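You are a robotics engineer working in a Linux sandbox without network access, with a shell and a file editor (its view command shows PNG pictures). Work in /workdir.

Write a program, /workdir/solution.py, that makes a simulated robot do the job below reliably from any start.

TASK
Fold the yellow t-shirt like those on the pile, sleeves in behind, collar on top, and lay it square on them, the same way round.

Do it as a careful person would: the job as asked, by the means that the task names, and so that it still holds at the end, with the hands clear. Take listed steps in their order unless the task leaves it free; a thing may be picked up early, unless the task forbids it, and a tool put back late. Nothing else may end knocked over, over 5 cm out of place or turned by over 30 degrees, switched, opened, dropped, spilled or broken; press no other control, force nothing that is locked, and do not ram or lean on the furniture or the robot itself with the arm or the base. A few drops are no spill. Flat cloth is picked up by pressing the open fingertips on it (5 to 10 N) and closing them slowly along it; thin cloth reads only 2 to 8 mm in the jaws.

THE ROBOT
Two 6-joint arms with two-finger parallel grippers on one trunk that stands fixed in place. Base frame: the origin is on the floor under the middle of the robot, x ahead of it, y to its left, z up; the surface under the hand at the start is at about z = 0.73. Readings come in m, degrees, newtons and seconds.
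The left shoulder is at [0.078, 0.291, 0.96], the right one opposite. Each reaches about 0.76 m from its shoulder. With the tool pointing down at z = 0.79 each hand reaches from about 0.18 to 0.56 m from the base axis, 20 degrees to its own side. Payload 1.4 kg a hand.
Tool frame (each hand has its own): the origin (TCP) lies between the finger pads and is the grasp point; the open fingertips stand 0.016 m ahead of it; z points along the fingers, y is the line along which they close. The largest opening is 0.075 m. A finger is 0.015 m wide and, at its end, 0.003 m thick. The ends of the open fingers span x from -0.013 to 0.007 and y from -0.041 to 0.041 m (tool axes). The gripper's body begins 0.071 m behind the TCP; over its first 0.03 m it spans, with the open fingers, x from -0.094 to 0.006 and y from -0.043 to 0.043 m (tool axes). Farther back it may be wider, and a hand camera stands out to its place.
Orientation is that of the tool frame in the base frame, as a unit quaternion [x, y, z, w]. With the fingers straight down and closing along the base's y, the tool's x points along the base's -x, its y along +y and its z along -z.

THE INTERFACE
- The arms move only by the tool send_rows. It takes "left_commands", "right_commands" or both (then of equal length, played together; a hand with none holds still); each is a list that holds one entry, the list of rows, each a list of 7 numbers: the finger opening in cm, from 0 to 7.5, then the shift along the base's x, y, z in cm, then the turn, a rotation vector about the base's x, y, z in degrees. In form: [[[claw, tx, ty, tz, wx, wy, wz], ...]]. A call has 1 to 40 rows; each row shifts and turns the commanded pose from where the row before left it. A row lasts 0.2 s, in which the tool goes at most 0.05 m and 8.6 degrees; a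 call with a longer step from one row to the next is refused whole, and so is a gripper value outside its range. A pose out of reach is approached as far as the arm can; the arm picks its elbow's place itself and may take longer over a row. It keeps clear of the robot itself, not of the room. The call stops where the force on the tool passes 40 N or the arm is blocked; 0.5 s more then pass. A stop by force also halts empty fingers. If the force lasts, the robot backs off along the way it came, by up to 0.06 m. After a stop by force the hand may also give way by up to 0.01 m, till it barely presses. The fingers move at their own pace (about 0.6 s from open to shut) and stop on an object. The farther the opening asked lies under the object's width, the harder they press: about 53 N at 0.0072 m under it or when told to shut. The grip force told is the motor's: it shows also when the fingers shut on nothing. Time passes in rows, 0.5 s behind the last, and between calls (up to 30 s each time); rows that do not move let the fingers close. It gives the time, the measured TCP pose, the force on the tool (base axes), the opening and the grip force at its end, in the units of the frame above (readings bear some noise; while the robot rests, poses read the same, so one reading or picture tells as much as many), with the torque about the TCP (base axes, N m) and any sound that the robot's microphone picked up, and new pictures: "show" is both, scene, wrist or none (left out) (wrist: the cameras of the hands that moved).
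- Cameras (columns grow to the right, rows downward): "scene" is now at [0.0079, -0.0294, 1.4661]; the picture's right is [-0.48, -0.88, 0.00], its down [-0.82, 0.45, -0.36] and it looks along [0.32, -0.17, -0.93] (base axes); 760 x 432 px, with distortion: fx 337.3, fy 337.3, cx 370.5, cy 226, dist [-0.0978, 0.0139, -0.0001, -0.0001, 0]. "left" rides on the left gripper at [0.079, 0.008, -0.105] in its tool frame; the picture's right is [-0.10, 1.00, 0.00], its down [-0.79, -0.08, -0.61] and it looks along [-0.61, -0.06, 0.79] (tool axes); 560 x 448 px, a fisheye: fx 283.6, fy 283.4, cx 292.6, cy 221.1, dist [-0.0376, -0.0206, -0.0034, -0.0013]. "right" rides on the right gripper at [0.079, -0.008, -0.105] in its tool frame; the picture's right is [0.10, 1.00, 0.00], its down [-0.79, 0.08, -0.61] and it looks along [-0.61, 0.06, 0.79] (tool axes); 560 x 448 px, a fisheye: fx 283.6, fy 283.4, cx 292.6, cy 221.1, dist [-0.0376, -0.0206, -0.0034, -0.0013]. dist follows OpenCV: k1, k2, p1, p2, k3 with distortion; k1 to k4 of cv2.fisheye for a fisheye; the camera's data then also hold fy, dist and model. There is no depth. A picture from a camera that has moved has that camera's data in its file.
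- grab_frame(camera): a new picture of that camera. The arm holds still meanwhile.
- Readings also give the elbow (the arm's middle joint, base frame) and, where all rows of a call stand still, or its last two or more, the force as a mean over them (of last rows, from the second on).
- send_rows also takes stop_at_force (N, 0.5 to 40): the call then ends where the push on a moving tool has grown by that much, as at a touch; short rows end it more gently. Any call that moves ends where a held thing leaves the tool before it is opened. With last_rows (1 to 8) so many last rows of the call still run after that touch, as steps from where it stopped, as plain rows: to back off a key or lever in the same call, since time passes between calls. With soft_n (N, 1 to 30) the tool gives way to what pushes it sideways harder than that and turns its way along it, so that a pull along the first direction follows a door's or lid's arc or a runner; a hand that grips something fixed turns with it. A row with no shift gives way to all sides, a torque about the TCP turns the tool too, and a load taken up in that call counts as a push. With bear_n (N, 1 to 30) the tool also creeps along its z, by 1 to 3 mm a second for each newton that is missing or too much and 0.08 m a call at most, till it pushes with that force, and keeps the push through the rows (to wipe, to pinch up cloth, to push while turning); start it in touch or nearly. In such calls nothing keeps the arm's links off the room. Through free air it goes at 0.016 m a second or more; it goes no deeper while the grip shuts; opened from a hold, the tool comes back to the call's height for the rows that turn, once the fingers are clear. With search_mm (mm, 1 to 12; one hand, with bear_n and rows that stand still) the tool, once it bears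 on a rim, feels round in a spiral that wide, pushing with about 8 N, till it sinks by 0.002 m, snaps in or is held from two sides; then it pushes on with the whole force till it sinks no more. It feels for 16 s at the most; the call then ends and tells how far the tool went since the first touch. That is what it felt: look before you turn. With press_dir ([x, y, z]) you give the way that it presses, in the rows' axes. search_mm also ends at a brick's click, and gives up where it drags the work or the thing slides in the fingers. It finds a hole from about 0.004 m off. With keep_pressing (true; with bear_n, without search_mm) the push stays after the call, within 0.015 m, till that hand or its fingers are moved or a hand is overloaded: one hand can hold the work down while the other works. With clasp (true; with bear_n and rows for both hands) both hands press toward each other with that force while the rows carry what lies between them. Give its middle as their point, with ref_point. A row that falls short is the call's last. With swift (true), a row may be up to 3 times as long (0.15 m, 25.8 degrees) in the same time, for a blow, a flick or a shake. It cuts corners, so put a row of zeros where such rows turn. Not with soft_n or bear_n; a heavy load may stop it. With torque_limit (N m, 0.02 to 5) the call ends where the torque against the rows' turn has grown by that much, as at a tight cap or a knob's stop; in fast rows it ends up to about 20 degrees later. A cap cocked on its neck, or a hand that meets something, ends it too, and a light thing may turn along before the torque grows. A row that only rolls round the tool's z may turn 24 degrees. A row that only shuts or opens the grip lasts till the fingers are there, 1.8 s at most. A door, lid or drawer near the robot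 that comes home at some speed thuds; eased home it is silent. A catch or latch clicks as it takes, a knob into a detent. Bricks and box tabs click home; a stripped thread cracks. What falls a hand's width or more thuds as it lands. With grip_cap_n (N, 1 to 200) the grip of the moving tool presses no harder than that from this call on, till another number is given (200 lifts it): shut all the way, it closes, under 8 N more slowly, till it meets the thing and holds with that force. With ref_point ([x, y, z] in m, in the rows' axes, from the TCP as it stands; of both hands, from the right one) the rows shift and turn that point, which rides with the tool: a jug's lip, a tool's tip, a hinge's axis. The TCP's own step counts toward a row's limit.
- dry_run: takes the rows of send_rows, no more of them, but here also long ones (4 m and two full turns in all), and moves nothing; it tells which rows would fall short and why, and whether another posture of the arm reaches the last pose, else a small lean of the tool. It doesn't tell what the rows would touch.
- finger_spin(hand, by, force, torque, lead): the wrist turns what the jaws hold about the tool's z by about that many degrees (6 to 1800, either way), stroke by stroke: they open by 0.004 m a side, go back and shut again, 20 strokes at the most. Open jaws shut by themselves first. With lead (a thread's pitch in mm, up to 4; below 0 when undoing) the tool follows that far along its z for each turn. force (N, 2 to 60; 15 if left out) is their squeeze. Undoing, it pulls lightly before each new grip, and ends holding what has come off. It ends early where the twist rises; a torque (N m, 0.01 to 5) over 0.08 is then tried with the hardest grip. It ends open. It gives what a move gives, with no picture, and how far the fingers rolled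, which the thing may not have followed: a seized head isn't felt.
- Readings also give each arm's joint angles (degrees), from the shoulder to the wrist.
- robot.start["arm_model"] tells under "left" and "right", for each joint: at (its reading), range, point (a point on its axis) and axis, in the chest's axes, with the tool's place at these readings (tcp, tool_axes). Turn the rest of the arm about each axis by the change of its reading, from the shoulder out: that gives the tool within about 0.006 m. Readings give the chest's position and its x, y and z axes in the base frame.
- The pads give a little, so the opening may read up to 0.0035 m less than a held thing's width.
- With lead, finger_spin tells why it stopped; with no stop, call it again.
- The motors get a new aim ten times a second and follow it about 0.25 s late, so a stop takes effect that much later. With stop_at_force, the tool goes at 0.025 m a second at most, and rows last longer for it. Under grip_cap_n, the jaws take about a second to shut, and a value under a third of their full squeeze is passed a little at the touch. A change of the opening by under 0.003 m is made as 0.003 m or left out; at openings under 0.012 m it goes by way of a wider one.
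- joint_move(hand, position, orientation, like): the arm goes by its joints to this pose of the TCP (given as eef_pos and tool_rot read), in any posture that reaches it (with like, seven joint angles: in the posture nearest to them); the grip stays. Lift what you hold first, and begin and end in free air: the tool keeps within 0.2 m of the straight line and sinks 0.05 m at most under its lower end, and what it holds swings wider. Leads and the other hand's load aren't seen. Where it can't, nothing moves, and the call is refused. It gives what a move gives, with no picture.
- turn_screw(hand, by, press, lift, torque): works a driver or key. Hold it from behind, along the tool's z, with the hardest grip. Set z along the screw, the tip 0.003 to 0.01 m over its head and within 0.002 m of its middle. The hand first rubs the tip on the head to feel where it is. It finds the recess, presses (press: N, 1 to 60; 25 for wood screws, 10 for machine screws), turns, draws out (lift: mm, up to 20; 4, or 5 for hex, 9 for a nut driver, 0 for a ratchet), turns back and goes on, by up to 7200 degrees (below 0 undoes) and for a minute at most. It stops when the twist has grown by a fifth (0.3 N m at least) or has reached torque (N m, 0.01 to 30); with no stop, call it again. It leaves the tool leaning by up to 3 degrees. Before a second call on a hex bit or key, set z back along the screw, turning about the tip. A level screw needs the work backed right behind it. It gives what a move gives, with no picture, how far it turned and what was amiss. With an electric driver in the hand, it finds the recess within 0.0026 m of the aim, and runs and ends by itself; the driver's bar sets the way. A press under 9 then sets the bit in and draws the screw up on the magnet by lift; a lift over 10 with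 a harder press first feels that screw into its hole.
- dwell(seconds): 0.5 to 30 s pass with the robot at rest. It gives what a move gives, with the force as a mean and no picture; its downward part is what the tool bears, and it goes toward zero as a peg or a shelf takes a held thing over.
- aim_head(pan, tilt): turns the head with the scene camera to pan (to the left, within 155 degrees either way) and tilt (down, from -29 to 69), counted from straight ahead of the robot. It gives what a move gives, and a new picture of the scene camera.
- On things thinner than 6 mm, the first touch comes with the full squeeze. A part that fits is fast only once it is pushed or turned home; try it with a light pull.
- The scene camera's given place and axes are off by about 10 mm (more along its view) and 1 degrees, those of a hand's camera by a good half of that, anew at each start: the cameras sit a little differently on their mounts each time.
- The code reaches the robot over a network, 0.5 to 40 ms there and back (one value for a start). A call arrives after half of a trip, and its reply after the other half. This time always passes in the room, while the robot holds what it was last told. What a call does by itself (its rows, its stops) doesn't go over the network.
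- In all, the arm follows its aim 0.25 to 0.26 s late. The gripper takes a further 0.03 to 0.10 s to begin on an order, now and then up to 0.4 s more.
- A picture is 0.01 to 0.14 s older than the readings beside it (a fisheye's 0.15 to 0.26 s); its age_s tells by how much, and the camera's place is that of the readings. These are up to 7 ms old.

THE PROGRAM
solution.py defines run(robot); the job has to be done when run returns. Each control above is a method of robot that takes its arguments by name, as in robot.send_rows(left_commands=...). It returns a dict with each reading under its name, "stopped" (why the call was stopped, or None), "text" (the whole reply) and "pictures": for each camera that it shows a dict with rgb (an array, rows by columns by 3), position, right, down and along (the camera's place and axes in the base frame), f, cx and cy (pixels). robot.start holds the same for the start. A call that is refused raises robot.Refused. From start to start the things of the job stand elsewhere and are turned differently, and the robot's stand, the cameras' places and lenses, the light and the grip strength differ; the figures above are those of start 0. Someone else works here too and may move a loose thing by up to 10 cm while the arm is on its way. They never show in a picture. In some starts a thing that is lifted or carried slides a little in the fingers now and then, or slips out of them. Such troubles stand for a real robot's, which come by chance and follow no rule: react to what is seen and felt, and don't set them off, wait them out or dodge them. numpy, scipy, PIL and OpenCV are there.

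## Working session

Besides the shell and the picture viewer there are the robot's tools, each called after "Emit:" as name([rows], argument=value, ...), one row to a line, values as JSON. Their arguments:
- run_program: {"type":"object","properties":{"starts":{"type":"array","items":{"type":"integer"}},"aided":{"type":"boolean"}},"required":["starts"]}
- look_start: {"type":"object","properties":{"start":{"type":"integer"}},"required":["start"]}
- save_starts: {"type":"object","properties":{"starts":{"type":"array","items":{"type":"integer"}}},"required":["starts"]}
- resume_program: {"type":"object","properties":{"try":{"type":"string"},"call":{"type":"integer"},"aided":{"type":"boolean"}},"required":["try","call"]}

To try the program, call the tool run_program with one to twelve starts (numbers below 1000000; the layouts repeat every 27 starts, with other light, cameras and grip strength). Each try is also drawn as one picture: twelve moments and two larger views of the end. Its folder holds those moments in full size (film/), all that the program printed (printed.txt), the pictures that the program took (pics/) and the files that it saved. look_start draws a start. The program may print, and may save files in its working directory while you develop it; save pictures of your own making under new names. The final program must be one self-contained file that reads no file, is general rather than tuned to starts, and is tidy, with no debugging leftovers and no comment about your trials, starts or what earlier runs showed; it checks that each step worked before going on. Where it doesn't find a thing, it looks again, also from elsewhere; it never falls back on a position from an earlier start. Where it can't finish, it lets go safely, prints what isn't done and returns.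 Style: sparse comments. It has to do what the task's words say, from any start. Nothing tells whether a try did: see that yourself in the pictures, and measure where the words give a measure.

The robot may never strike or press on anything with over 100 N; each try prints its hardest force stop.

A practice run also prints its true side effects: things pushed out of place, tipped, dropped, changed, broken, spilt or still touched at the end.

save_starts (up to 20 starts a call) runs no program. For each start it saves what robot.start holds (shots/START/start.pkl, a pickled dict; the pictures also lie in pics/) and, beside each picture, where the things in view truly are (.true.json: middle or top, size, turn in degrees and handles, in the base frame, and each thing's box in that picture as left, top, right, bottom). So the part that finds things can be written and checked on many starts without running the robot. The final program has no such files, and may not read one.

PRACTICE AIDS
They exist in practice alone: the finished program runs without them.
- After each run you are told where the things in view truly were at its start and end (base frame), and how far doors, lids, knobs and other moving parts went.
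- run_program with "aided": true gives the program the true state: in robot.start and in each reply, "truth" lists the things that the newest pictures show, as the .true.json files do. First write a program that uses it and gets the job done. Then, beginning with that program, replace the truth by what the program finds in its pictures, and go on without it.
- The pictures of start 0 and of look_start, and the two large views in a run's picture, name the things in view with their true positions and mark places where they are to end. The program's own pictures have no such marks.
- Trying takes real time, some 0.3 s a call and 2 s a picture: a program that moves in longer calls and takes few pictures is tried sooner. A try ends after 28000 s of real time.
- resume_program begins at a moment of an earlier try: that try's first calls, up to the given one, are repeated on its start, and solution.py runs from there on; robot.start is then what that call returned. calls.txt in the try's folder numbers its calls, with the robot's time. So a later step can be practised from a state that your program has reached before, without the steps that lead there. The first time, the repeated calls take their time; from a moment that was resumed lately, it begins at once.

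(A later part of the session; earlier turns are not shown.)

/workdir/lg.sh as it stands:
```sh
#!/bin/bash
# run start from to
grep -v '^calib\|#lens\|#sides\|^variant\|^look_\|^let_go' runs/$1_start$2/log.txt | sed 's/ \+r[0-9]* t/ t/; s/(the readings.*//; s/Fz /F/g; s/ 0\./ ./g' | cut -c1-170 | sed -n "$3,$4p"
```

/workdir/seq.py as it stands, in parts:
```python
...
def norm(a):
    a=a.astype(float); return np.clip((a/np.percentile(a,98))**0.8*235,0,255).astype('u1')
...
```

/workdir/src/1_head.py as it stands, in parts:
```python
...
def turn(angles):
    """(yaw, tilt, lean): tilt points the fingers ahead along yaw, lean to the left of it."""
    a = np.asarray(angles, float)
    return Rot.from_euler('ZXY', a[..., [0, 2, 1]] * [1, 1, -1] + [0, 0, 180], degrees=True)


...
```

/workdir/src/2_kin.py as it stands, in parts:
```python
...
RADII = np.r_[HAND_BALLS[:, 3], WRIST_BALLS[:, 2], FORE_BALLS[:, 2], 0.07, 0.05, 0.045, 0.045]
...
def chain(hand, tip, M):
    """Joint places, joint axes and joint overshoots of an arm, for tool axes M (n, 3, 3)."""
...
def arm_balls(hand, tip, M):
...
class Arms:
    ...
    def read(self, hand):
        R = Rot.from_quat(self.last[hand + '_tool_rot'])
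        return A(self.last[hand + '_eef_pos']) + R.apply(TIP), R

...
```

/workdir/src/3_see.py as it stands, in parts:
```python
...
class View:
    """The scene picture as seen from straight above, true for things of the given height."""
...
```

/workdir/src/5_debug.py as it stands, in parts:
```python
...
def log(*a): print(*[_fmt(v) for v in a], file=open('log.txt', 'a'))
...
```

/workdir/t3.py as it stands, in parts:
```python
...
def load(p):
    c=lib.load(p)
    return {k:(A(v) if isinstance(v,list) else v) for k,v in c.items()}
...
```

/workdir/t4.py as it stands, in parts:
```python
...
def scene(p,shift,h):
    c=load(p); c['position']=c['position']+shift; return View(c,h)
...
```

View /workdir/v/a.png

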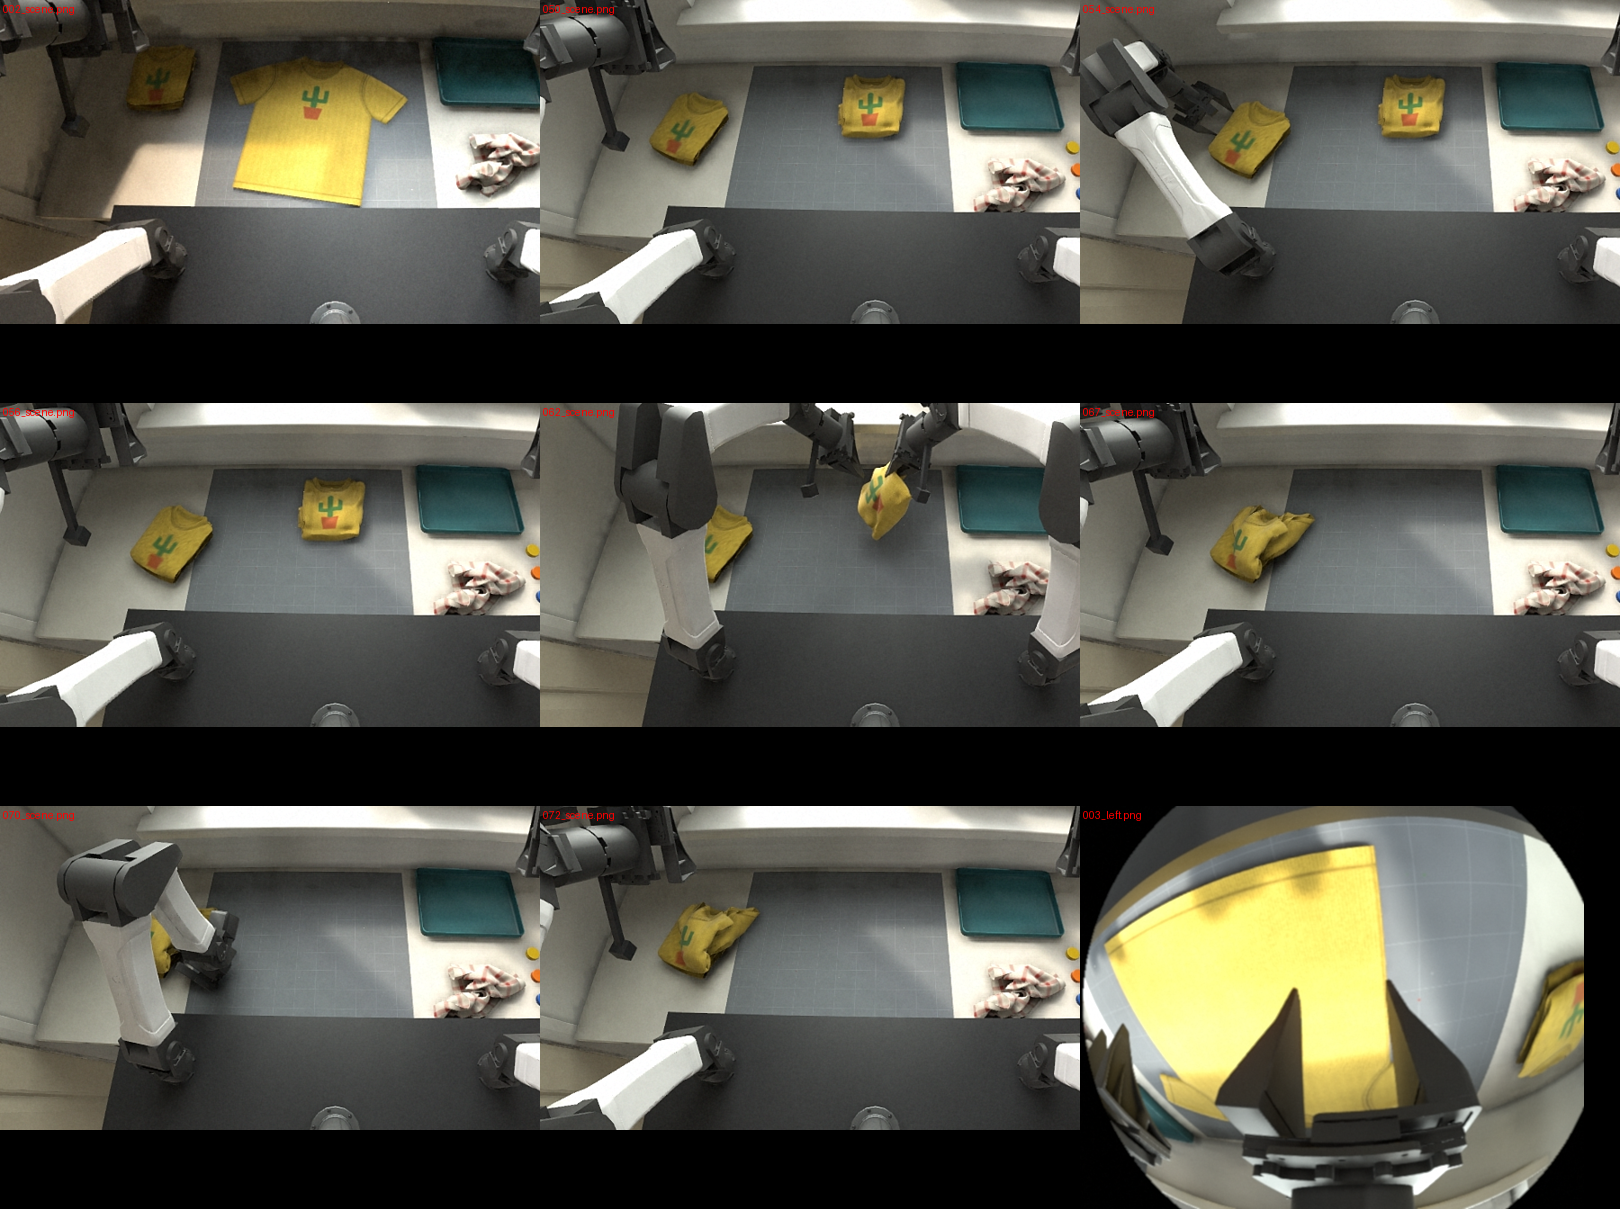

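```bash
cd /workdir; cat > t9.py <<'EOF'
import glob,json,numpy as np,cv2,lib,solution as S
from PIL import Image
def cam(p):
    c=lib.load(p[:-4])
    for k in ('position','right','down','along'): c[k]=np.array(c[k])
    return c
P=sorted(glob.glob('runs/025_start*/pics/002_scene.png'))+sorted(glob.glob('runs/009_start*/p01*scene.png'))+sorted(glob.glob('runs/008_start*/p01*scene.png'))
seen=set()
for p in P:
    s=p.split('start')[1].split('/')[0]
    if s in seen: continue
    seen.add(s)
    T=[t for f in glob.glob(f'shots/{s}/pics/*scene.true.json') for t in json.load(open(f))['things']]
    out=[]
    for kind in ('yellow t-shirt','folded yellow t-shirt'):
        t=sorted([t for t in T if t['name']==kind],key=lambda t:-t['centre'][2])
        if not t: continue
        t=t[0]; v=S.View(cam(p),t['centre'][2]-0.73); c=np.array(t['centre'][:2])+([0.06,0] if kind[0]=='y' else [-0.02,0])
        m=np.linalg.norm(S.GRID-c,axis=2)<0.065; r,g,b=(cv2.GaussianBlur(v.rgb,(0,0),0.7)[m].astype(float)+4).T
        a=np.log(r/g); sat=(np.minimum(r,g)-b)/(np.maximum(r,g)+8)
        out.append('lum %3d a %5.2f %5.2f %5.2f sat %.2f'%(np.median(r),*np.percentile(a,[3,50,98]),np.median(sat)))
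    print(s,' | '.join(out))
c=cam('runs/025_start6/pics/003_left.png'); im=c['rgb']; print(im[75:110:3,300], im[150,300])
EOF
python3 t9.py | cut -c1-200 | tr -d '\n' | sed 's/\(sat [0-9.]\{4\}\)\([0-9]\)/\1\n\2/g'
```

```text
10 lum 150 a -0.37  0.15  0.59 sat 0.45 | lum 187 a -0.28  0.14  0.59 sat 0.47
12 lum 146 a -0.37  0.16  0.61 sat 0.45 | lum 124 a -0.26  0.15  0.58 sat 0.47
14 lum 198 a -0.37  0.16  0.60 sat 0.45 | lum 178 a -0.25  0.17  0.62 sat 0.47
16 lum 133 a -0.38  0.14  0.58 sat 0.45 | lum 141 a -0.35  0.12  0.59 sat 0.49
19 lum 122 a -0.42  0.12  0.58 sat 0.44 | lum 122 a -0.34  0.12  0.57 sat 0.46
20 lum  98 a -0.47  0.09  0.53 sat 0.46 | lum 179 a -0.39  0.08  0.55 sat 0.50
24 lum 165 a -0.37  0.14  0.59 sat 0.45 | lum  66 a -0.16  0.24  0.69 sat 0.45
3 lum  79 a -0.38  0.17  0.64 sat 0.45 | lum  91 a -0.28  0.17  0.63 sat 0.47
5 lum 152 a -0.47  0.08  0.53 sat 0.46 | lum 187 a -0.38  0.07  0.53 sat 0.48
6 lum 139 a -0.34  0.18  0.62 sat 0.44 | lum 135 a -0.26  0.17  0.62 sat 0.46
7 lum 100 a -0.43  0.11  0.53 sat 0.41 | lum 119 a -0.35  0.09  0.52 sat 0.43
8 lum  82 a -0.29  0.21  0.68 sat 0.46 | lum  99 a -0.21  0.23  0.70 sat 0.47[[255 246 114] [255 248 115] [255 250 116] [254 243 111] [255 243 110] [254 243 111] [255 243 111] [253 240 110] [255 248 117] [255 250 119] [255 248 118] [255 250 119]] [253 243 114]
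```

```bash
cd /workdir; python3 - <<'EOF'
import glob,re
for f in sorted(glob.glob('runs/0[01][0-9]_start*/log.txt')+glob.glob('runs/022_start*/log.txt')):
    L=[l for l in open(f) if re.search(r' t\d',l)]
    for i,l in enumerate(L):
        for m in re.finditer(r'\| ([lr]) [^|]*g ([\d.]+)/(\d+)',l):
            if 'shut' in l[:16] and 0.5<float(m[2])<2.5:
                nxt=[]
                for k in L[i+1:i+5]:
                    q=re.search(r'\| %s [\d.]+ \S+ ([\d.]+)[^|]*g ([\d.]+/\d+)'%m[1],k)
                    if q: nxt.append(k.split()[0]+' z'+q[1]+' '+q[2])
                print(f[5:17],l.split()[0],m[1],m[2]+'/'+m[3],nxt[:3])
EOF
./lg.sh 025 12 1 16 | grep -v '^   loc' | cut -c1-150;  ./lg.sh 025 12 1 16 | grep locate
```

```text
009_start0/l shut l 1.2/53 ['open z0.773 30.1/0', 'over z0.761 30.1/0', 'shut z0.751 30.1/0']
009_start10/ shut l 2.4/38 ['open z0.765 40.3/0', 'over z0.767 54.9/0', 'shut z0.762 54.9/0']
009_start10/ shut l 2.4/12 ['open z0.764 39.5/0', 'over z0.756 39.5/0', 'shut z0.740 39.5/0']
009_start13/ shut l 1.8/54 ['open z0.757 54.5/0', 'over z0.754 29.7/0', 'shut z0.736 2.2/54']
009_start13/ shut l 2.2/54 ['open z0.764 30.4/0', 'over z0.755 40.5/0', 'shut z0.735 3.2/15']
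009_start13/ shut l 2.3/9 ['open z0.766 30.2/0', 'park z0.958 30.2/0']
009_start13/ shut r 2.3/16 ['open z0.768 30.2/0', 'park z0.960 30.2/0']
009_start14/ shut l 2.2/16 ['open z0.736 30.2/0', 'over z0.739 30.2/0', 'shut z0.738 3.6/11']
009_start20/ shut l 1.4/4 ['open z0.765 29.9/0', 'over z0.760 40.1/0', 'shut z0.732 2.4/11']
009_start20/ shut r 2.4/8 ['open z0.767 30.3/0', 'over z0.755 40.1/0', 'shut z0.732 3.7/14']
009_start20/ shut l 2.4/11 ['open z0.752 39.8/0', 'over z0.748 39.8/0', 'shut z0.730 3.7/18']
009_start25/ shut r 2.1/55 ['open z0.762 40.1/0', 'over z0.753 55.0/0', 'shut z0.736 4.8/7']
009_start37/ shut l 2.4/11 ['open z0.766 30.2/0', 'over z0.769 54.7/0', 'shut z0.755 54.7/0']
009_start37/ shut r 2.2/10 ['open z0.766 30.2/0', 'over z0.776 54.7/0', 'shut z0.790 54.7/0']
009_start37/ shut l 1.8/54 ['open z0.764 54.6/0', 'over z0.761 54.6/0', 'shut z0.729 4.8/6']
009_start64/ shut l 1.9/54 ['open z0.755 55.1/0', 'over z0.749 30.2/0', 'shut z0.728 1.3/2']
009_start64/ shut l 1.3/2 ['open z0.759 29.9/0', 'over z0.765 32.9/0', 'shut z0.732 4.0/11']
009_start8/l shut r 2.3/6 ['open z0.768 30.2/0', 'over z0.767 55.2/0', 'shut z0.732 4.2/7']
010_start10/ op3 l 1.8/54 ['op3 z0.945 1.8/54', 'op3 z0.753 1.8/54', 'op3 z0.801 29.4/0']
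010_start14/ carry l 2.2/9 ['carry z0.852 2.2/8', 'carry z0.796 2.5/9', 'carry z0.840 40.0/0']
010_start18/ op2 r 2.4/10 ['op2 z0.855 2.2/9', 'op2 z0.824 2.2/9', 'op2 z0.867 30.1/0']
010_start20/ op3 r 2.0/9 ['op3 z0.947 1.7/8', 'op3 z0.744 1.7/8', 'op3 z0.792 29.9/0']
010_start26/ op3 r 1.8/52 ['op3 z0.932 1.8/51', 'op3 z0.738 1.8/52', 'op3 z0.780 30.2/0']
010_start7/l op3 l 2.4/8 ['op3 z0.929 2.2/7', 'op3 z0.740 2.2/8', 'op3 z0.789 29.8/0']
014_start2/l op3 r 1.6/3 ['op3 z0.869 0.0/40', 'op3 z0.751 0.0/40', 'op3 z0.799 29.9/0']
014_start2/l op4 l 1.8/51 ['op4 z0.955 1.8/51', 'op4 z0.962 1.8/50']
015_start10/ op1 r 2.4/54 ['op1 z0.882 2.4/54', 'op1 z0.836 2.4/54', 'op1 z0.815 30.1/0']
015_start16/ op1 l 1.7/2 ['op1 z0.757 39.6/0', 'op1 z0.736 2.7/8', 'op1 z0.877 1.5/56']
015_start18/ op2 l 1.6/59 ['op2 z0.749 39.4/0', 'op2 z0.732 4.0/12', 'op2 z0.875 4.0/12']
015_start19/ op2 l 0.7/1 ['op2 z0.751 40.5/0', 'op2 z0.719 0.0/43', 'op2 z0.748 39.9/0']
015_start19/ op4 l 0.7/57 ['op4 z0.946 0.7/56', 'op4 z0.793 0.7/56']
015_start20/ op1 l 1.7/1 ['op1 z0.745 39.8/0', 'op1 z0.727 4.1/9', 'op1 z0.880 3.7/7']
015_start20/ op2 l 2.0/8 ['op2 z0.747 40.1/0', 'op2 z0.727 4.1/14', 'op2 z0.879 3.7/14']
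015_start20/ op3 l 1.7/55 ['op3 z0.946 1.7/54', 'op3 z0.751 1.7/54', 'op3 z0.791 30.6/0']
015_start20/ op3 r 2.0/54 ['op3 z0.952 2.0/54', 'op3 z0.758 2.0/55', 'op3 z0.800 30.3/0']
015_start21/ op1 l 1.7/50 ['op1 z0.748 40.3/0', 'op1 z0.883 40.3/0', 'op1 z0.747 40.3/0']
015_start21/ op2 l 1.5/50 ['op2 z0.750 39.8/0', 'op2 z0.738 1.8/50', 'op2 z0.748 39.8/0']
015_start21/ op2 l 1.8/50 ['op2 z0.748 39.8/0', 'op2 z0.737 4.1/6', 'op2 z0.872 2.0/50']
015_start3/l op2 l 2.0/53 ['op2 z0.743 40.3/0', 'op2 z0.735 3.0/6', 'op2 z0.878 1.7/52']
015_start3/l op2 r 2.3/53 ['op2 z0.869 2.3/52', 'op2 z0.744 2.3/53']
015_start5/l op1 l 1.6/59 ['op1 z0.746 39.6/0', 'op1 z0.730 3.6/7', 'op1 z0.882 1.6/60']
015_start5/l op2 l 2.4/59 ['op2 z0.874 2.4/59', 'op2 z0.747 2.4/59', 'op2 z0.787 30.4/0']
015_start5/l op2 r 2.4/59 ['op2 z0.875 2.4/59', 'op2 z0.748 2.4/59', 'op2 z0.792 30.0/0']
015_start7/l op2 l 1.6/0 ['op2 z0.748 39.8/0', 'op2 z0.729 3.0/55', 'op2 z0.872 3.0/54']
015_start8/l op2 l 2.4/57 ['op2 z0.876 2.4/57', 'op2 z0.748 2.4/57', 'op2 z0.788 30.2/0']
015_start9/l op2 l 1.9/54 ['op2 z0.749 39.9/0', 'op2 z0.739 3.8/10', 'op2 z0.872 3.4/8']
016_start10/ op1 l 2.4/6 ['op1 z0.954 2.4/6', 'op1 z0.751 2.4/6', 'op1 z0.791 29.4/0']
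016_start16/ op1 r 1.7/56 ['op1 z0.745 40.5/0', 'op1 z0.730 3.7/17', 'op1 z0.956 3.6/16']
016_start18/ op1 l 1.6/59 ['op1 z0.746 40.2/0', 'op1 z0.729 3.4/13', 'op1 z0.955 3.4/12']
016_start19/ op1 l 1.9/56 ['op1 z0.743 39.6/0', 'op1 z0.724 2.4/7', 'op1 z0.952 2.4/7']
016_start19/ op1 l 2.4/7 ['op1 z0.952 2.4/7', 'op1 z0.751 2.4/7', 'op1 z0.791 29.9/0']
016_start20/ op1 l 2.4/12 ['op1 z0.954 2.4/11', 'op1 z0.750 2.4/11', 'op1 z0.789 29.9/0']
016_start21/ op3 r 1.3/50 ['op3 z0.750 39.9/0', 'op3 z0.730 5.0/6', 'op3 z0.762 1.7/50']
016_start5/l op1 r 1.6/59 ['op1 z0.744 39.6/0', 'op1 z0.729 3.2/12', 'op1 z0.954 3.2/11']
016_start7/l op2 l 1.4/2 ['op2 z0.749 39.8/0', 'op2 z0.729 4.2/8', 'op2 z0.762 1.9/54']
016_start8/l op1 r 2.2/57 ['op1 z0.956 2.2/57', 'op1 z0.750 2.2/57', 'op1 z0.792 29.8/0']
017_start19/ op1 l 2.2/8 ['op1 z1.108 2.2/7', 'op1 z0.752 2.0/7', 'op1 z0.800 29.9/0']
017_start3/l op1 r 1.7/1 ['op1 z0.736 39.6/0', 'op1 z0.724 1.7/1', 'op1 z0.735 39.9/0']
017_start3/l op1 r 1.7/1 ['op1 z0.735 39.9/0', 'op1 z1.107 39.9/0', 'op1 z0.753 39.9/0']
017_start7/l op1 l 1.0/0 ['op1 z0.747 40.2/0', 'op1 z0.724 0.0/41', 'op1 z0.748 40.2/0']
017_start7/l op1 r 1.9/54 ['op1 z0.745 40.2/0', 'op1 z0.731 2.2/54']
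017_start7/l op1 r 2.2/54 ['op1 z0.902 2.2/54']
017_start8/l op1 l 2.4/57 []
017_start8/l op1 r 1.6/57 ['op1 z0.741 39.5/0', 'op1 z0.737 1.6/57', 'op1 z0.741 39.6/0']
017_start8/l op1 r 1.6/57 ['op1 z0.741 39.6/0', 'op1 z1.098 39.6/0', 'op1 z0.753 39.6/0']
018_start18/ op3 l 0.6/0 ['op3 z0.753 40.5/0', 'op3 z0.732 4.2/59', 'op3 z0.824 4.2/59']
018_start19/ op4 r 0.9/0 ['op4 z0.947 0.9/0', 'op4 z0.807 0.9/0', 'op4 z0.837 50.0/0']
018_start21/ op4 l 1.7/50 ['op4 z0.922 1.7/50', 'op4 z0.773 1.3/50', 'op4 z0.809 49.7/0']
018_start3/l op3 r 2.3/9 ['op3 z0.841 2.3/9', 'op3 z0.754 2.3/9', 'op3 z0.800 30.4/0']
018_start3/l op4 r 1.7/53 ['op4 z0.954 1.7/53', 'op4 z0.952 1.7/53', 'op4 z0.949 12.9/0']
018_start5/l op3 r 2.4/8 ['op3 z0.940 2.4/6', 'op3 z0.756 2.4/7', 'op3 z0.802 29.6/0']
018_start9/l op2 r 1.9/54 ['op2 z0.742 39.5/0', 'op2 z0.727 3.4/6', 'op2 z0.862 3.4/6']
022_start10/ op1n l 1.0/1 ['op1n z0.749 39.9/0', 'op1n z0.733 1.4/0', 'op1n z0.753 39.5/0']
022_start10/ op1n l 1.4/0 ['op1n z0.753 39.5/0', 'op1n z0.732 0.3/0', 'op1n z0.757 40.3/0']
022_start20/ op1n l 2.4/13 ['op1 z0.748 2.4/12', 'op1 z0.781 30.3/0', 'op2f z0.797 40.5/0']
022_start21/ op2f r 2.4/50 ['op2n z0.741 2.2/50', 'op2 z0.750 2.2/50', 'op2 z0.958 30.4/0']
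022_start8/l op1f r 1.6/57 ['op1f z0.748 39.7/0', 'op1f z0.738 1.5/57', 'op1f z0.751 40.3/0']
022_start8/l op1f r 1.5/57 ['op1f z0.751 40.3/0', 'op1f z0.736 3.4/12', 'op1n z0.742 3.2/12']
  #side -1 left [0.197,0.037,0.73] 1.538 [0.207,0.0,0.73] .000
take_crease t15.8 | l .512 -0.008 .791 (1 31 -1) e[-1,1,1] F-0 g 41.6/0 | r .246 -0.152 .802 (48 -8 0) e[0,3,-3] F-0 g 40.0/0
take_crease t17.1 | l .555 -0.024 .755 (1 36 0) e[-3,-1,5] F1 g 41.6/0
pinch t20.5 | l .567 -0.023 .730 (2 44 -3) e[32,-16,44] F8 g 1.9/50
pinch t22.0 | l .557 -0.022 .748 (1 37 0) e[-2,2,-1] F1 g 40.0/0
pinch t25.2 | l .572 -0.023 .729 (2 47 -4) e[43,-22,61] F11 g 2.2/8
pinch t27.0 | l .559 -0.022 .750 (1 37 0) e[-3,2,1] F0 g 40.0/0
pinch t30.4 | l .580 -0.024 .728 (2 49 -6) e[57,-30,77] F12 g 1.9/50
pinch t32.2 | l .563 -0.023 .748 (1 37 0) e[-2,1,-1] F1 g 39.7/0
  #AGAIN the fingers do not take the cloth
  #side -1 left [0.233,0.024,0.73] .972 [0.226,0.0,0.73] .000
take_crease t45.3 | l .531 -0.019 .794 (0 40 0) e[0,2,4] F-0 g 39.7/0 | r .268 -0.173 .805 (-1 -5 0) e[-3,-5,0] F0 g 40.0/0
   locate l change [-2,-7] d [-2,-7,1] rot [-3,-2,-2] k 1.00 n 171
   locate r change [-2,-19] d [-2,-19,0] rot [0,0,1] k 1.00 n 120
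   locate l change [-5,-7] d [-9,-12,4] rot [0,-2,-2] k 1.00 n 273
   locate l change [1,2] d [-8,-8,6] rot [0,-2,0] k .99 n 197
```

```bash
cd /workdir; cat > t10.py <<'EOF'
import glob,re,numpy as np,solution as S
from scipy.optimize import least_squares
D=[]
for f in sorted(glob.glob('runs/025_start*/log.txt')):
    L=open(f).read().split('\n'); prev={}
    for i,l in enumerate(L):
        for m in re.finditer(r'\| ([lr]) (\S+) (\S+) (\S+) \((\S+) (\S+) (\S+)\) e\[(\S+),(\S+),(\S+)\] Fz (\S+) g ([\d.]+)/(\d+)',l):
            v=np.array([float(x) for x in m.groups()[1:]]); h={'l':'left','r':'right'}[m[1]]
            if l.startswith('pinch') and 0.5<v[10]<7 and '!' not in L[i+1] and h in prev and v[8]>10: D.append((h,v[:3],v[3:6],v[6:9]/1000,v[9],prev[h][3:6]))
            prev[h]=v
def pred(K,d):
    pl,ax,_=S.chain(d[0],d[1],S.turn([d[2]]).as_matrix()); J=np.cross(ax[0],d[1]-pl[0]); dq=J[:,2]/K
    return dq@J, dq@ax[0]
def res(k,show=False):
    K=np.array([80,k[0],k[1],k[2],k[3],30]); out=[]
    for d in D:
        g,w=pred(K,d); F=d[3][2]/g[2]; rot=(S.turn(d[2])*S.turn(d[5]).inv()).as_rotvec()
        out+=list((g*F-d[3])[:2]*1000)+list((w*F-rot)*200)+[(F-d[4])*1.0]
        if show and len(out)%18==0: print(d[0][0],d[1],d[2],'e',(d[3]*1000).round(),'pred',(g*F*1000).round(),'F %.1f %.0f'%(F,d[4]),np.degrees(w*F).round(),np.degrees(rot).round())
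    return np.array(out)
print(len(D)); print(res([80,80,30,30],True).reshape(-1,6).std(0))
k=least_squares(res,[80,80,30,30],loss='soft_l1',f_scale=3).x; print(k,res(k,True).reshape(-1,6).std(0))
EOF
python3 t10.py
```

```text
70
l [ 0.563 -0.068  0.727] [-6. 50. -3.] e [ 32. -19.  49.] pred [ 24. -19.  49.] F 7.1 5 [-4. -5.  0.] [-4. -6.  1.]
l [ 0.573 -0.065  0.728] [-2. 52. -3.] e [ 32. -17.  51.] pred [ 24. -19.  51.] F 7.3 7 [-4. -6.  0.] [-3. -7.  1.]
l [ 0.58  -0.024  0.728] [ 2. 49. -6.] e [ 57. -30.  77.] pred [ 40. -27.  77.] F 11.5 12 [-6. -9.  1.] [ -6. -12.   2.]
r [0.568 0.101 0.737] [ 9. 52.  4.] e [35. 28. 58.] pred [25. 21. 58.] F 7.7 8 [ 5. -6. -0.] [ 5. -8. -0.]
r [ 0.416 -0.022  0.736] [89. 31. -2.] e [15. 13. 30.] pred [22. 17. 30.] F 9.2 11 [ 4. -4.  0.] [ 4. -2.  0.]
r [ 0.566 -0.054  0.736] [ 0. 40.  2.] e [38. 16. 47.] pred [30. 15. 47.] F 8.6 10 [ 3. -7. -0.] [ 2. -8. -0.]
r [ 0.399 -0.053  0.735] [94. 32. -4.] e [23. 16. 27.] pred [22. 16. 27.] F 9.5 12 [ 3. -4.  0.] [ 4. -4.  0.]
l [0.615 0.009 0.735] [-2. 48. -3.] e [ 42. -18.  55.] pred [ 29. -16.  55.] F 7.9 8 [-4. -7.  0.] [-3. -9.  1.]
r [ 0.456 -0.108  0.733] [87. 31. -2.] e [19. 11. 27.] pred [23. 11. 27.] F 9.0 11 [ 2. -4.  0.] [ 3. -2.  0.]
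l [ 0.557 -0.043  0.723] [ 3. 42. -2.] e [ 23. -16.  39.] pred [ 20. -15.  39.] F 6.4 6 [-3. -5.  0.] [-2. -4.  0.]
r [ 0.403 -0.022  0.74 ] [89. 32. -2.] e [24. 25. 32.] pred [24. 19. 32.] F 10.1 11 [ 4. -5.  0.] [ 4. -3.  0.]
l [ 0.561 -0.069  0.723] [-6. 46. -3.] e [ 30. -18.  44.] pred [ 22. -17.  44.] F 6.5 6 [-4. -5.  0.] [-4. -6.  1.]
r [ 0.396 -0.031  0.739] [83. 32. -3.] e [22. 20. 30.] pred [24. 18. 30.] F 9.7 12 [ 4. -5.  0.] [ 4. -3. -1.]
l [ 0.565 -0.075  0.737] [-2. 49. -4.] e [ 30. -24.  57.] pred [ 26. -21.  57.] F 8.2 8 [-5. -6.  1.] [-4. -7.  0.]
r [ 0.414 -0.057  0.729] [89. 31. -2.] e [14. 12. 22.] pred [18. 12. 22.] F 7.6 9 [ 3. -3.  0.] [ 3. -2.  0.]
r [ 0.568 -0.083  0.731] [-2. 38.  2.] e [34. 10. 38.] pred [26. 12. 38.] F 7.3 7 [ 2. -5. -0.] [ 2. -6. -1.]
r [ 0.396 -0.082  0.732] [91. 30. -2.] e [16. 12. 21.] pred [19. 12. 21.] F 8.3 10 [ 3. -4.  0.] [ 2. -2.  0.]
l [0.642 0.036 0.725] [ 2. 46. -3.] e [ 26. -17.  47.] pred [ 25. -12.  47.] F 6.6 5 [-3. -6.  0.] [-2. -6.  0.]
l [ 0.335 -0.055  0.733] [ 0.  1. -1.] e [  8. -11.  31.] pred [ 12. -17.  31.] F 10.8 14 [-4. -2. -0.] [0. 0. 0.]
l [ 0.56 -0.05  0.73] [ 1. 43. -3.] e [ 27. -17.  46.] pred [ 23. -17.  46.] F 7.3 8 [-4. -5.  0.] [-3. -6.  1.]
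l [ 0.595 -0.057  0.73 ] [ 0. 51. -4.] e [ 32. -20.  52.] pred [ 24. -18.  52.] F 7.1 7 [-4. -6.  0.] [-4. -7.  1.]
r [0.585 0.086 0.741] [12. 53.  4.] e [35. 28. 65.] pred [28. 22. 65.] F 8.4 8 [ 5. -7. -0.] [ 6. -9. -0.]
l [0.504 0.017 0.733] [-87.  31.   3.] e [ 24. -15.  31.] pred [ 20. -12.  31.] F 7.1 7 [-3. -4. -0.] [-2. -3. -0.]
[8.167 4.558 4.04  6.364 2.001 2.067]
l [ 0.563 -0.068  0.727] [-6. 50. -3.] e [ 32. -19.  49.] pred [ 27. -20.  49.] F 7.1 5 [-5. -7.  1.] [-4. -6.  1.]
l [ 0.573 -0.065  0.728] [-2. 52. -3.] e [ 32. -17.  51.] pred [ 27. -20.  51.] F 7.2 7 [-5. -7.  1.] [-3. -7.  1.]
l [ 0.58  -0.024  0.728] [ 2. 49. -6.] e [ 57. -30.  77.] pred [ 46. -29.  77.] F 11.5 12 [ -7. -11.   1.] [ -6. -12.   2.]
r [0.568 0.101 0.737] [ 9. 52.  4.] e [35. 28. 58.] pred [28. 23. 58.] F 7.7 8 [ 6. -7. -1.] [ 5. -8. -0.]
r [ 0.416 -0.022  0.736] [89. 31. -2.] e [15. 13. 30.] pred [23. 20. 30.] F 9.8 11 [ 4. -5.  0.] [ 4. -2.  0.]
r [ 0.566 -0.054  0.736] [ 0. 40.  2.] e [38. 16. 47.] pred [34. 16. 47.] F 8.7 10 [ 4. -8. -1.] [ 2. -8. -0.]
r [ 0.399 -0.053  0.735] [94. 32. -4.] e [23. 16. 27.] pred [23. 19. 27.] F 10.0 12 [ 4. -5.  1.] [ 4. -4.  0.]
l [0.615 0.009 0.735] [-2. 48. -3.] e [ 42. -18.  55.] pred [ 33. -17.  55.] F 7.9 8 [-4. -8.  1.] [-3. -9.  1.]
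r [ 0.456 -0.108  0.733] [87. 31. -2.] e [19. 11. 27.] pred [24. 13. 27.] F 9.6 11 [ 3. -5.  0.] [ 3. -2.  0.]
l [ 0.557 -0.043  0.723] [ 3. 42. -2.] e [ 23. -16.  39.] pred [ 24. -16.  39.] F 6.6 6 [-4. -6.  1.] [-2. -4.  0.]
r [ 0.403 -0.022  0.74 ] [89. 32. -2.] e [24. 25. 32.] pred [25. 22. 32.] F 10.7 11 [ 5. -5.  1.] [ 4. -3.  0.]
l [ 0.561 -0.069  0.723] [-6. 46. -3.] e [ 30. -18.  44.] pred [ 25. -18.  44.] F 6.6 6 [-4. -6.  1.] [-4. -6.  1.]
r [ 0.396 -0.031  0.739] [83. 32. -3.] e [22. 20. 30.] pred [25. 21. 30.] F 10.1 12 [ 5. -5.  0.] [ 4. -3. -1.]
l [ 0.565 -0.075  0.737] [-2. 49. -4.] e [ 30. -24.  57.] pred [ 30. -22.  57.] F 8.2 8 [-6. -7.  1.] [-4. -7.  0.]
r [ 0.414 -0.057  0.729] [89. 31. -2.] e [14. 12. 22.] pred [19. 14. 22.] F 8.0 9 [ 3. -4.  0.] [ 3. -2.  0.]
r [ 0.568 -0.083  0.731] [-2. 38.  2.] e [34. 10. 38.] pred [29. 12. 38.] F 7.5 7 [ 3. -7. -0.] [ 2. -6. -1.]
r [ 0.396 -0.082  0.732] [91. 30. -2.] e [16. 12. 21.] pred [20. 14. 21.] F 8.9 10 [ 3. -4.  0.] [ 2. -2.  0.]
l [0.642 0.036 0.725] [ 2. 46. -3.] e [ 26. -17.  47.] pred [ 29. -13.  47.] F 6.7 5 [-3. -7.  0.] [-2. -6.  0.]
l [ 0.335 -0.055  0.733] [ 0.  1. -1.] e [  8. -11.  31.] pred [  8. -15.  31.] F 11.8 14 [-3. -1. -0.] [0. 0. 0.]
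l [ 0.56 -0.05  0.73] [ 1. 43. -3.] e [ 27. -17.  46.] pred [ 27. -18.  46.] F 7.5 8 [-4. -6.  1.] [-3. -6.  1.]
l [ 0.595 -0.057  0.73 ] [ 0. 51. -4.] e [ 32. -20.  52.] pred [ 28. -19.  52.] F 7.1 7 [-5. -7.  1.] [-4. -7.  1.]
r [0.585 0.086 0.741] [12. 53.  4.] e [35. 28. 65.] pred [32. 24. 65.] F 8.2 8 [ 6. -8. -1.] [ 6. -9. -0.]
l [0.504 0.017 0.733] [-87.  31.   3.] e [ 24. -15.  31.] pred [ 21. -15.  31.] F 7.7 7 [-3. -4. -0.] [-2. -3. -0.]
[ 85.892 106.826  15.017  17.427] [6.49  3.799 4.231 4.304 1.906 1.789]
```

```bash
cd /workdir; cat > t11.py <<'EOF'
import numpy as np, solution as S
names=['body']*4+['motor','cam','brk','fing','tip']+['wr%d'%i for i in range(5)]+['fo%d'%i for i in range(7)]+['up%d'%i for i in range(4)]
def clr(l,la,r,ra):
    a=S.arm_balls('left',np.array(l),S.turn([la]).as_matrix())[0][0]; b=S.arm_balls('right',np.array(r),S.turn([ra]).as_matrix())[0][0]
    d=np.linalg.norm(a[:,None]-b,axis=2)-S.RADII[:,None]-S.RADII
    o=np.argsort(d.ravel())[:3]; return ['%s-%s %.3f'%(names[k//len(b)],names[k%len(b)],d.ravel()[k]) for k in o]
if __name__=='__main__':
    print('6',clr([.232,.073,.807],[-13,-24,0],[.54,-.06,.737],[-2,37,1]))
    print('7',clr([.613,.031,.738],[6,38,-9],[.306,-.029,.768],[6,-7,0]), clr([.613,.031,.738],[6,38,-9],[.305,-.012,.74],[6,-9,0]))
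    print('20 leant',clr([.551,.039,.739],[-3,35,0],[.238,.059,.755],[-28,-16,0]))
    print('14 ok',clr([.539,.034,.748],[1,22,-7],[.240,.035,.757],[0,-15,0]),clr([.237,-.065,.759],[0,-16,0],[.557,-.058,.748],[0,29,0]))
    for t,ln in ((34,-30),(34,-40),(42,-40),(42,-50),(28,-40)):
        print(t,ln,[clr([.52,y,z],[0,t,ln],[.236,y,z],[0,-15,0])[0] for y,z in ((0.095,0.742),(0.0,0.8),(-0.07,0.888),(-0.04,0.74))])
EOF
python3 t11.py; cat dry.py | head -50; ls runs/019_start1 runs/011_start1
```

```text
6 ['wr1-wr4 0.008', 'wr1-fo0 0.015', 'wr1-wr3 0.022']
7 ['fo0-wr1 0.003', 'wr4-wr1 0.014', 'fo0-wr2 0.014'] ['fo0-wr1 0.003', 'wr4-wr1 0.011', 'fo1-wr1 0.020']
20 leant ['fo0-wr1 0.015', 'fo1-wr1 0.023', 'wr4-wr1 0.027']
14 ok ['fo2-wr3 0.035', 'fo3-wr3 0.041', 'fo1-wr3 0.041'] ['wr3-fo2 0.019', 'wr3-fo3 0.025', 'fo0-fo2 0.026']
34 -30 ['fo0-wr1 -0.006', 'wr4-wr1 -0.000', 'wr4-wr1 0.005', 'wr4-wr1 0.002']
34 -40 ['fo0-wr1 0.001', 'wr4-wr1 0.012', 'wr4-wr1 0.020', 'wr4-wr1 0.017']
42 -40 ['wr4-wr1 -0.014', 'wr4-wr1 -0.002', 'wr4-wr1 0.009', 'wr4-wr1 0.004']
42 -50 ['wr4-wr2 0.006', 'wr4-wr2 0.021', 'wr1-wr1 0.032', 'wr4-wr2 0.028']
28 -40 ['fo0-wr1 0.017', 'fo0-wr1 0.026', 'wr4-wr1 0.032', 'wr4-wr1 0.030']
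import pickle
def run(robot):
    b = Bot(robot); rng = np.random.default_rng(int(robot.start['pictures']['scene']['f'] * 100))
    room = Room(2, 2, (A([3, 3, 0.73]), 0)); out = []; t0 = time.time()
    b.go([{h: (A([0.3, 0.3 * SIDE[h], 0.9]), turn((0, 0, 0))) for h in SIDE}])
    def row(c0, c1, claw):
        p0, p1 = (p - R.apply(TIP) for p, R in (c0, c1))
        return [claw, *map(float, (p1 - p0) * 100), *map(float, (c1[1] * c0[1].inv()).as_rotvec(degrees=True))]
    def strain(tips, ang): return room.strain(tips, A([[ang[h] for h in SIDE]]))[0]
    while len(out) < 700 and time.time() - t0 < 500:
        kind = rng.choice(4, p=[0.7, 0.03, 0.22, 0.05]); U = rng.uniform; claw = float(rng.choice([0.4, 4.0]))
        if kind == 0:
            far = rng.choice(list(SIDE)); near = 'left' if far == 'right' else 'right'
            p = A([U(0.235, 0.3), U(-0.12, 0.22) * SIDE[near], 0.735 + max(0, U(-0.08, 0.16))]); a = U(-15, 20) * SIDE[far]
            tips = {near: p, far: p + unit(a) * 0.4}
            ang = {near: A([a + U(-35, 35), U(-22, 15), U(-15, 15)]), far: A([a + U(-35, 35), U(12, 48), U(-15, 15)])}
            first = far; d = -unit(a + U(-30, 30))
        elif kind == 1:
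            p = A([U(0.23, 0.5), U(-0.15, 0.2), 0.735 + max(0, U(-0.1, 0.2))]); a = U(-30, 30)
            tips = {h: p + unit(a + 90) * 0.1 * SIDE[h] for h in SIDE}
            ang = {h: A([a - U(60, 105) * SIDE[h], U(12, 45), U(-15, 15)]) for h in SIDE}
            first = rng.choice(list(SIDE)); d = -unit(a + 90) * SIDE[first]
        elif kind == 2:
            p = A([U(0.26, 0.6), U(-0.05, 0.47), 0.735 + max(0, U(-0.06, 0.27))]); a = U(-32, 32)
            tips = {'right': p - unit(a + 90) * 0.07, 'left': p + unit(a + 90) * 0.16}
            ang = {'left': A([a + U(-35, 25), U(0, 60), U(-30, 12)]), 'right': A([a + U(-15, 50), U(0, 60), U(-8, 50)])}
            first = 'left'; d = -unit(a + 90)
        else:
            first = rng.choice(list(SIDE)); far = 'left' if first == 'right' else 'right'
            tips = {first: A([0.3, U(-0.12, 0.4) * SIDE[first], 0.735 + max(0, U(-0.08, 0.16))]), far: A([0.3, 0.4 * SIDE[far], 0.9])}
            ang = {first: A([U(-100, 40) * SIDE[first], U(-22, 35), U(-15, 15)]), far: A([0, 0, 0.0])}; d = -unit(0)
        tips = {h: tips[h] for h in SIDE}; watch = [20] if kind < 3 else [8, 18]
        s = strain(tips, ang)
        if s[watch].max() > -0.012: continue
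        for i in range(20):
            if s[watch].max() > -0.028: break
            tips[first] = tips[first] + d * 0.01; s = strain(tips, ang)
        else: continue
        e = strain({**tips, first: tips[first] + d * 0.06}, ang); s = np.maximum(s, e)
        if s[[0, 1, 2, 3, 10, 11, 12, 13, 4, 14]].max() > 0.002 or kind < 3 and s[[8, 18]].max() > 0.012: continue
        rows = {}
        for h in SIDE:
            R = turn(ang[h]); end = (tips[h], R); pre = (tips[h] + A([0.02, 0.1 * SIDE[h] * (kind < 3), 0.0]), R)
            rows[h + '_commands'] = [[row(b.cmd[h], pre, claw), row(pre, end, claw)] + [[claw, *map(float, d * 0.4 * (h == first)), 0, 0, 0]] * 22]
        try: text = robot.dry_run(**rows)['text']
        except robot.Refused as e: text = 'refused ' + str(e)
        out.append((int(kind), str(first), tips, ang, d, claw, text))
    pickle.dump(out, open('dry.pkl', 'wb')); log(len(out), time.time() - t0)
runs/011_start1:
calls.txt
dry.pkl
film
film.png
log.txt
pics
printed.txt
solution.py

runs/019_start1:
calls.txt
dry.pkl
film
film.png
log.txt
pics
printed.txt
solution.py
```

```bash
cd /workdir; cat > t12.py <<'EOF'
from t11 import *
Y=((0.095,0.742),(0.0,0.8),(-0.07,0.888),(-0.04,0.74))
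def show(tag,f): print(tag,' '.join('%7s'%f(y,z)[0].split()[1] for y,z in Y),f(*Y[0])[0].split()[0])
for ln in (0,-20,-30,-40,-50,-60):
    for t in (34,42):
        show(f'X t{t} farlean {ln}',lambda y,z:clr([.52,y,z],[0,t,ln],[.236,y,z],[0,-15,0]))
for ln in (0,-20,-30,-40,-50,-60):
    for t in (34,42):
        show(f'Y t{t} nearlean {ln}',lambda y,z:clr([.236,y,z],[0,-15,ln],[.52,y,z],[0,t,0]))
for yw,ln in ((-15,-40),(-30,-40),(15,-40)):
    show(f'X faryaw {yw} {ln}',lambda y,z:clr([.52,y,z],[yw,36,ln],[.236,y,z],[0,-15,0]))
    show(f'Y nearyaw {-yw} {ln}',lambda y,z:clr([.236,y,z],[-yw,-15,ln],[.52,y,z],[0,36,0]))
EOF
python3 t12.py
```

```text
X t34 farlean 0  -0.008  -0.009  -0.006  -0.004 fo1-wr3
X t42 farlean 0  -0.038  -0.033  -0.030  -0.030 fo0-wr4
X t34 farlean -20  -0.005  -0.003  -0.002  -0.003 fo0-wr1
X t42 farlean -20  -0.034  -0.031  -0.026  -0.028 wr4-wr1
X t34 farlean -30  -0.006  -0.000   0.005   0.002 fo0-wr1
X t42 farlean -30  -0.030  -0.021  -0.012  -0.016 wr4-wr1
X t34 farlean -40   0.001   0.012   0.020   0.017 fo0-wr1
X t42 farlean -40  -0.014  -0.002   0.009   0.004 wr4-wr1
X t34 farlean -50   0.016   0.031   0.040   0.037 fo0-wr1
X t42 farlean -50   0.006   0.021   0.032   0.028 wr4-wr2
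X t34 farlean -60   0.032   0.048   0.048   0.048 fo0-wr2
X t42 farlean -60   0.024   0.040   0.045   0.045 wr4-wr2
Y t34 nearlean 0  -0.003  -0.009  -0.020  -0.006 wr3-fo1
Y t42 nearlean 0  -0.029  -0.033  -0.038  -0.034 wr3-fo0
Y t34 nearlean -20   0.008   0.007   0.005   0.007 wr1-wr0
Y t42 nearlean -20  -0.016  -0.019  -0.022  -0.021 wr1-wr0
Y t34 nearlean -30   0.024   0.023   0.020   0.021 wr1-wr0
Y t42 nearlean -30   0.005   0.002  -0.003  -0.001 wr1-wr0
Y t34 nearlean -40   0.034   0.034   0.034   0.034 body-cam
Y t42 nearlean -40   0.033   0.024   0.022   0.024 wr1-wr0
Y t34 nearlean -50   0.040   0.040   0.040   0.040 body-cam
Y t42 nearlean -50   0.040   0.040   0.040   0.040 body-cam
Y t34 nearlean -60   0.048   0.048   0.048   0.048 body-cam
Y t42 nearlean -60   0.045   0.045   0.045   0.045 body-cam
X faryaw -15 -40   0.024   0.033   0.042   0.039 fo0-wr1
Y nearyaw 15 -40   0.056   0.056   0.056   0.056 body-cam
X faryaw -30 -40   0.058   0.058   0.064   0.061 fo0-wr1
Y nearyaw 30 -40   0.080   0.080   0.080   0.080 body-cam
X faryaw 15 -40  -0.030  -0.019  -0.009  -0.013 wr4-wr1
Y nearyaw -15 -40   0.015   0.005   0.003   0.003 wr2-brk
```

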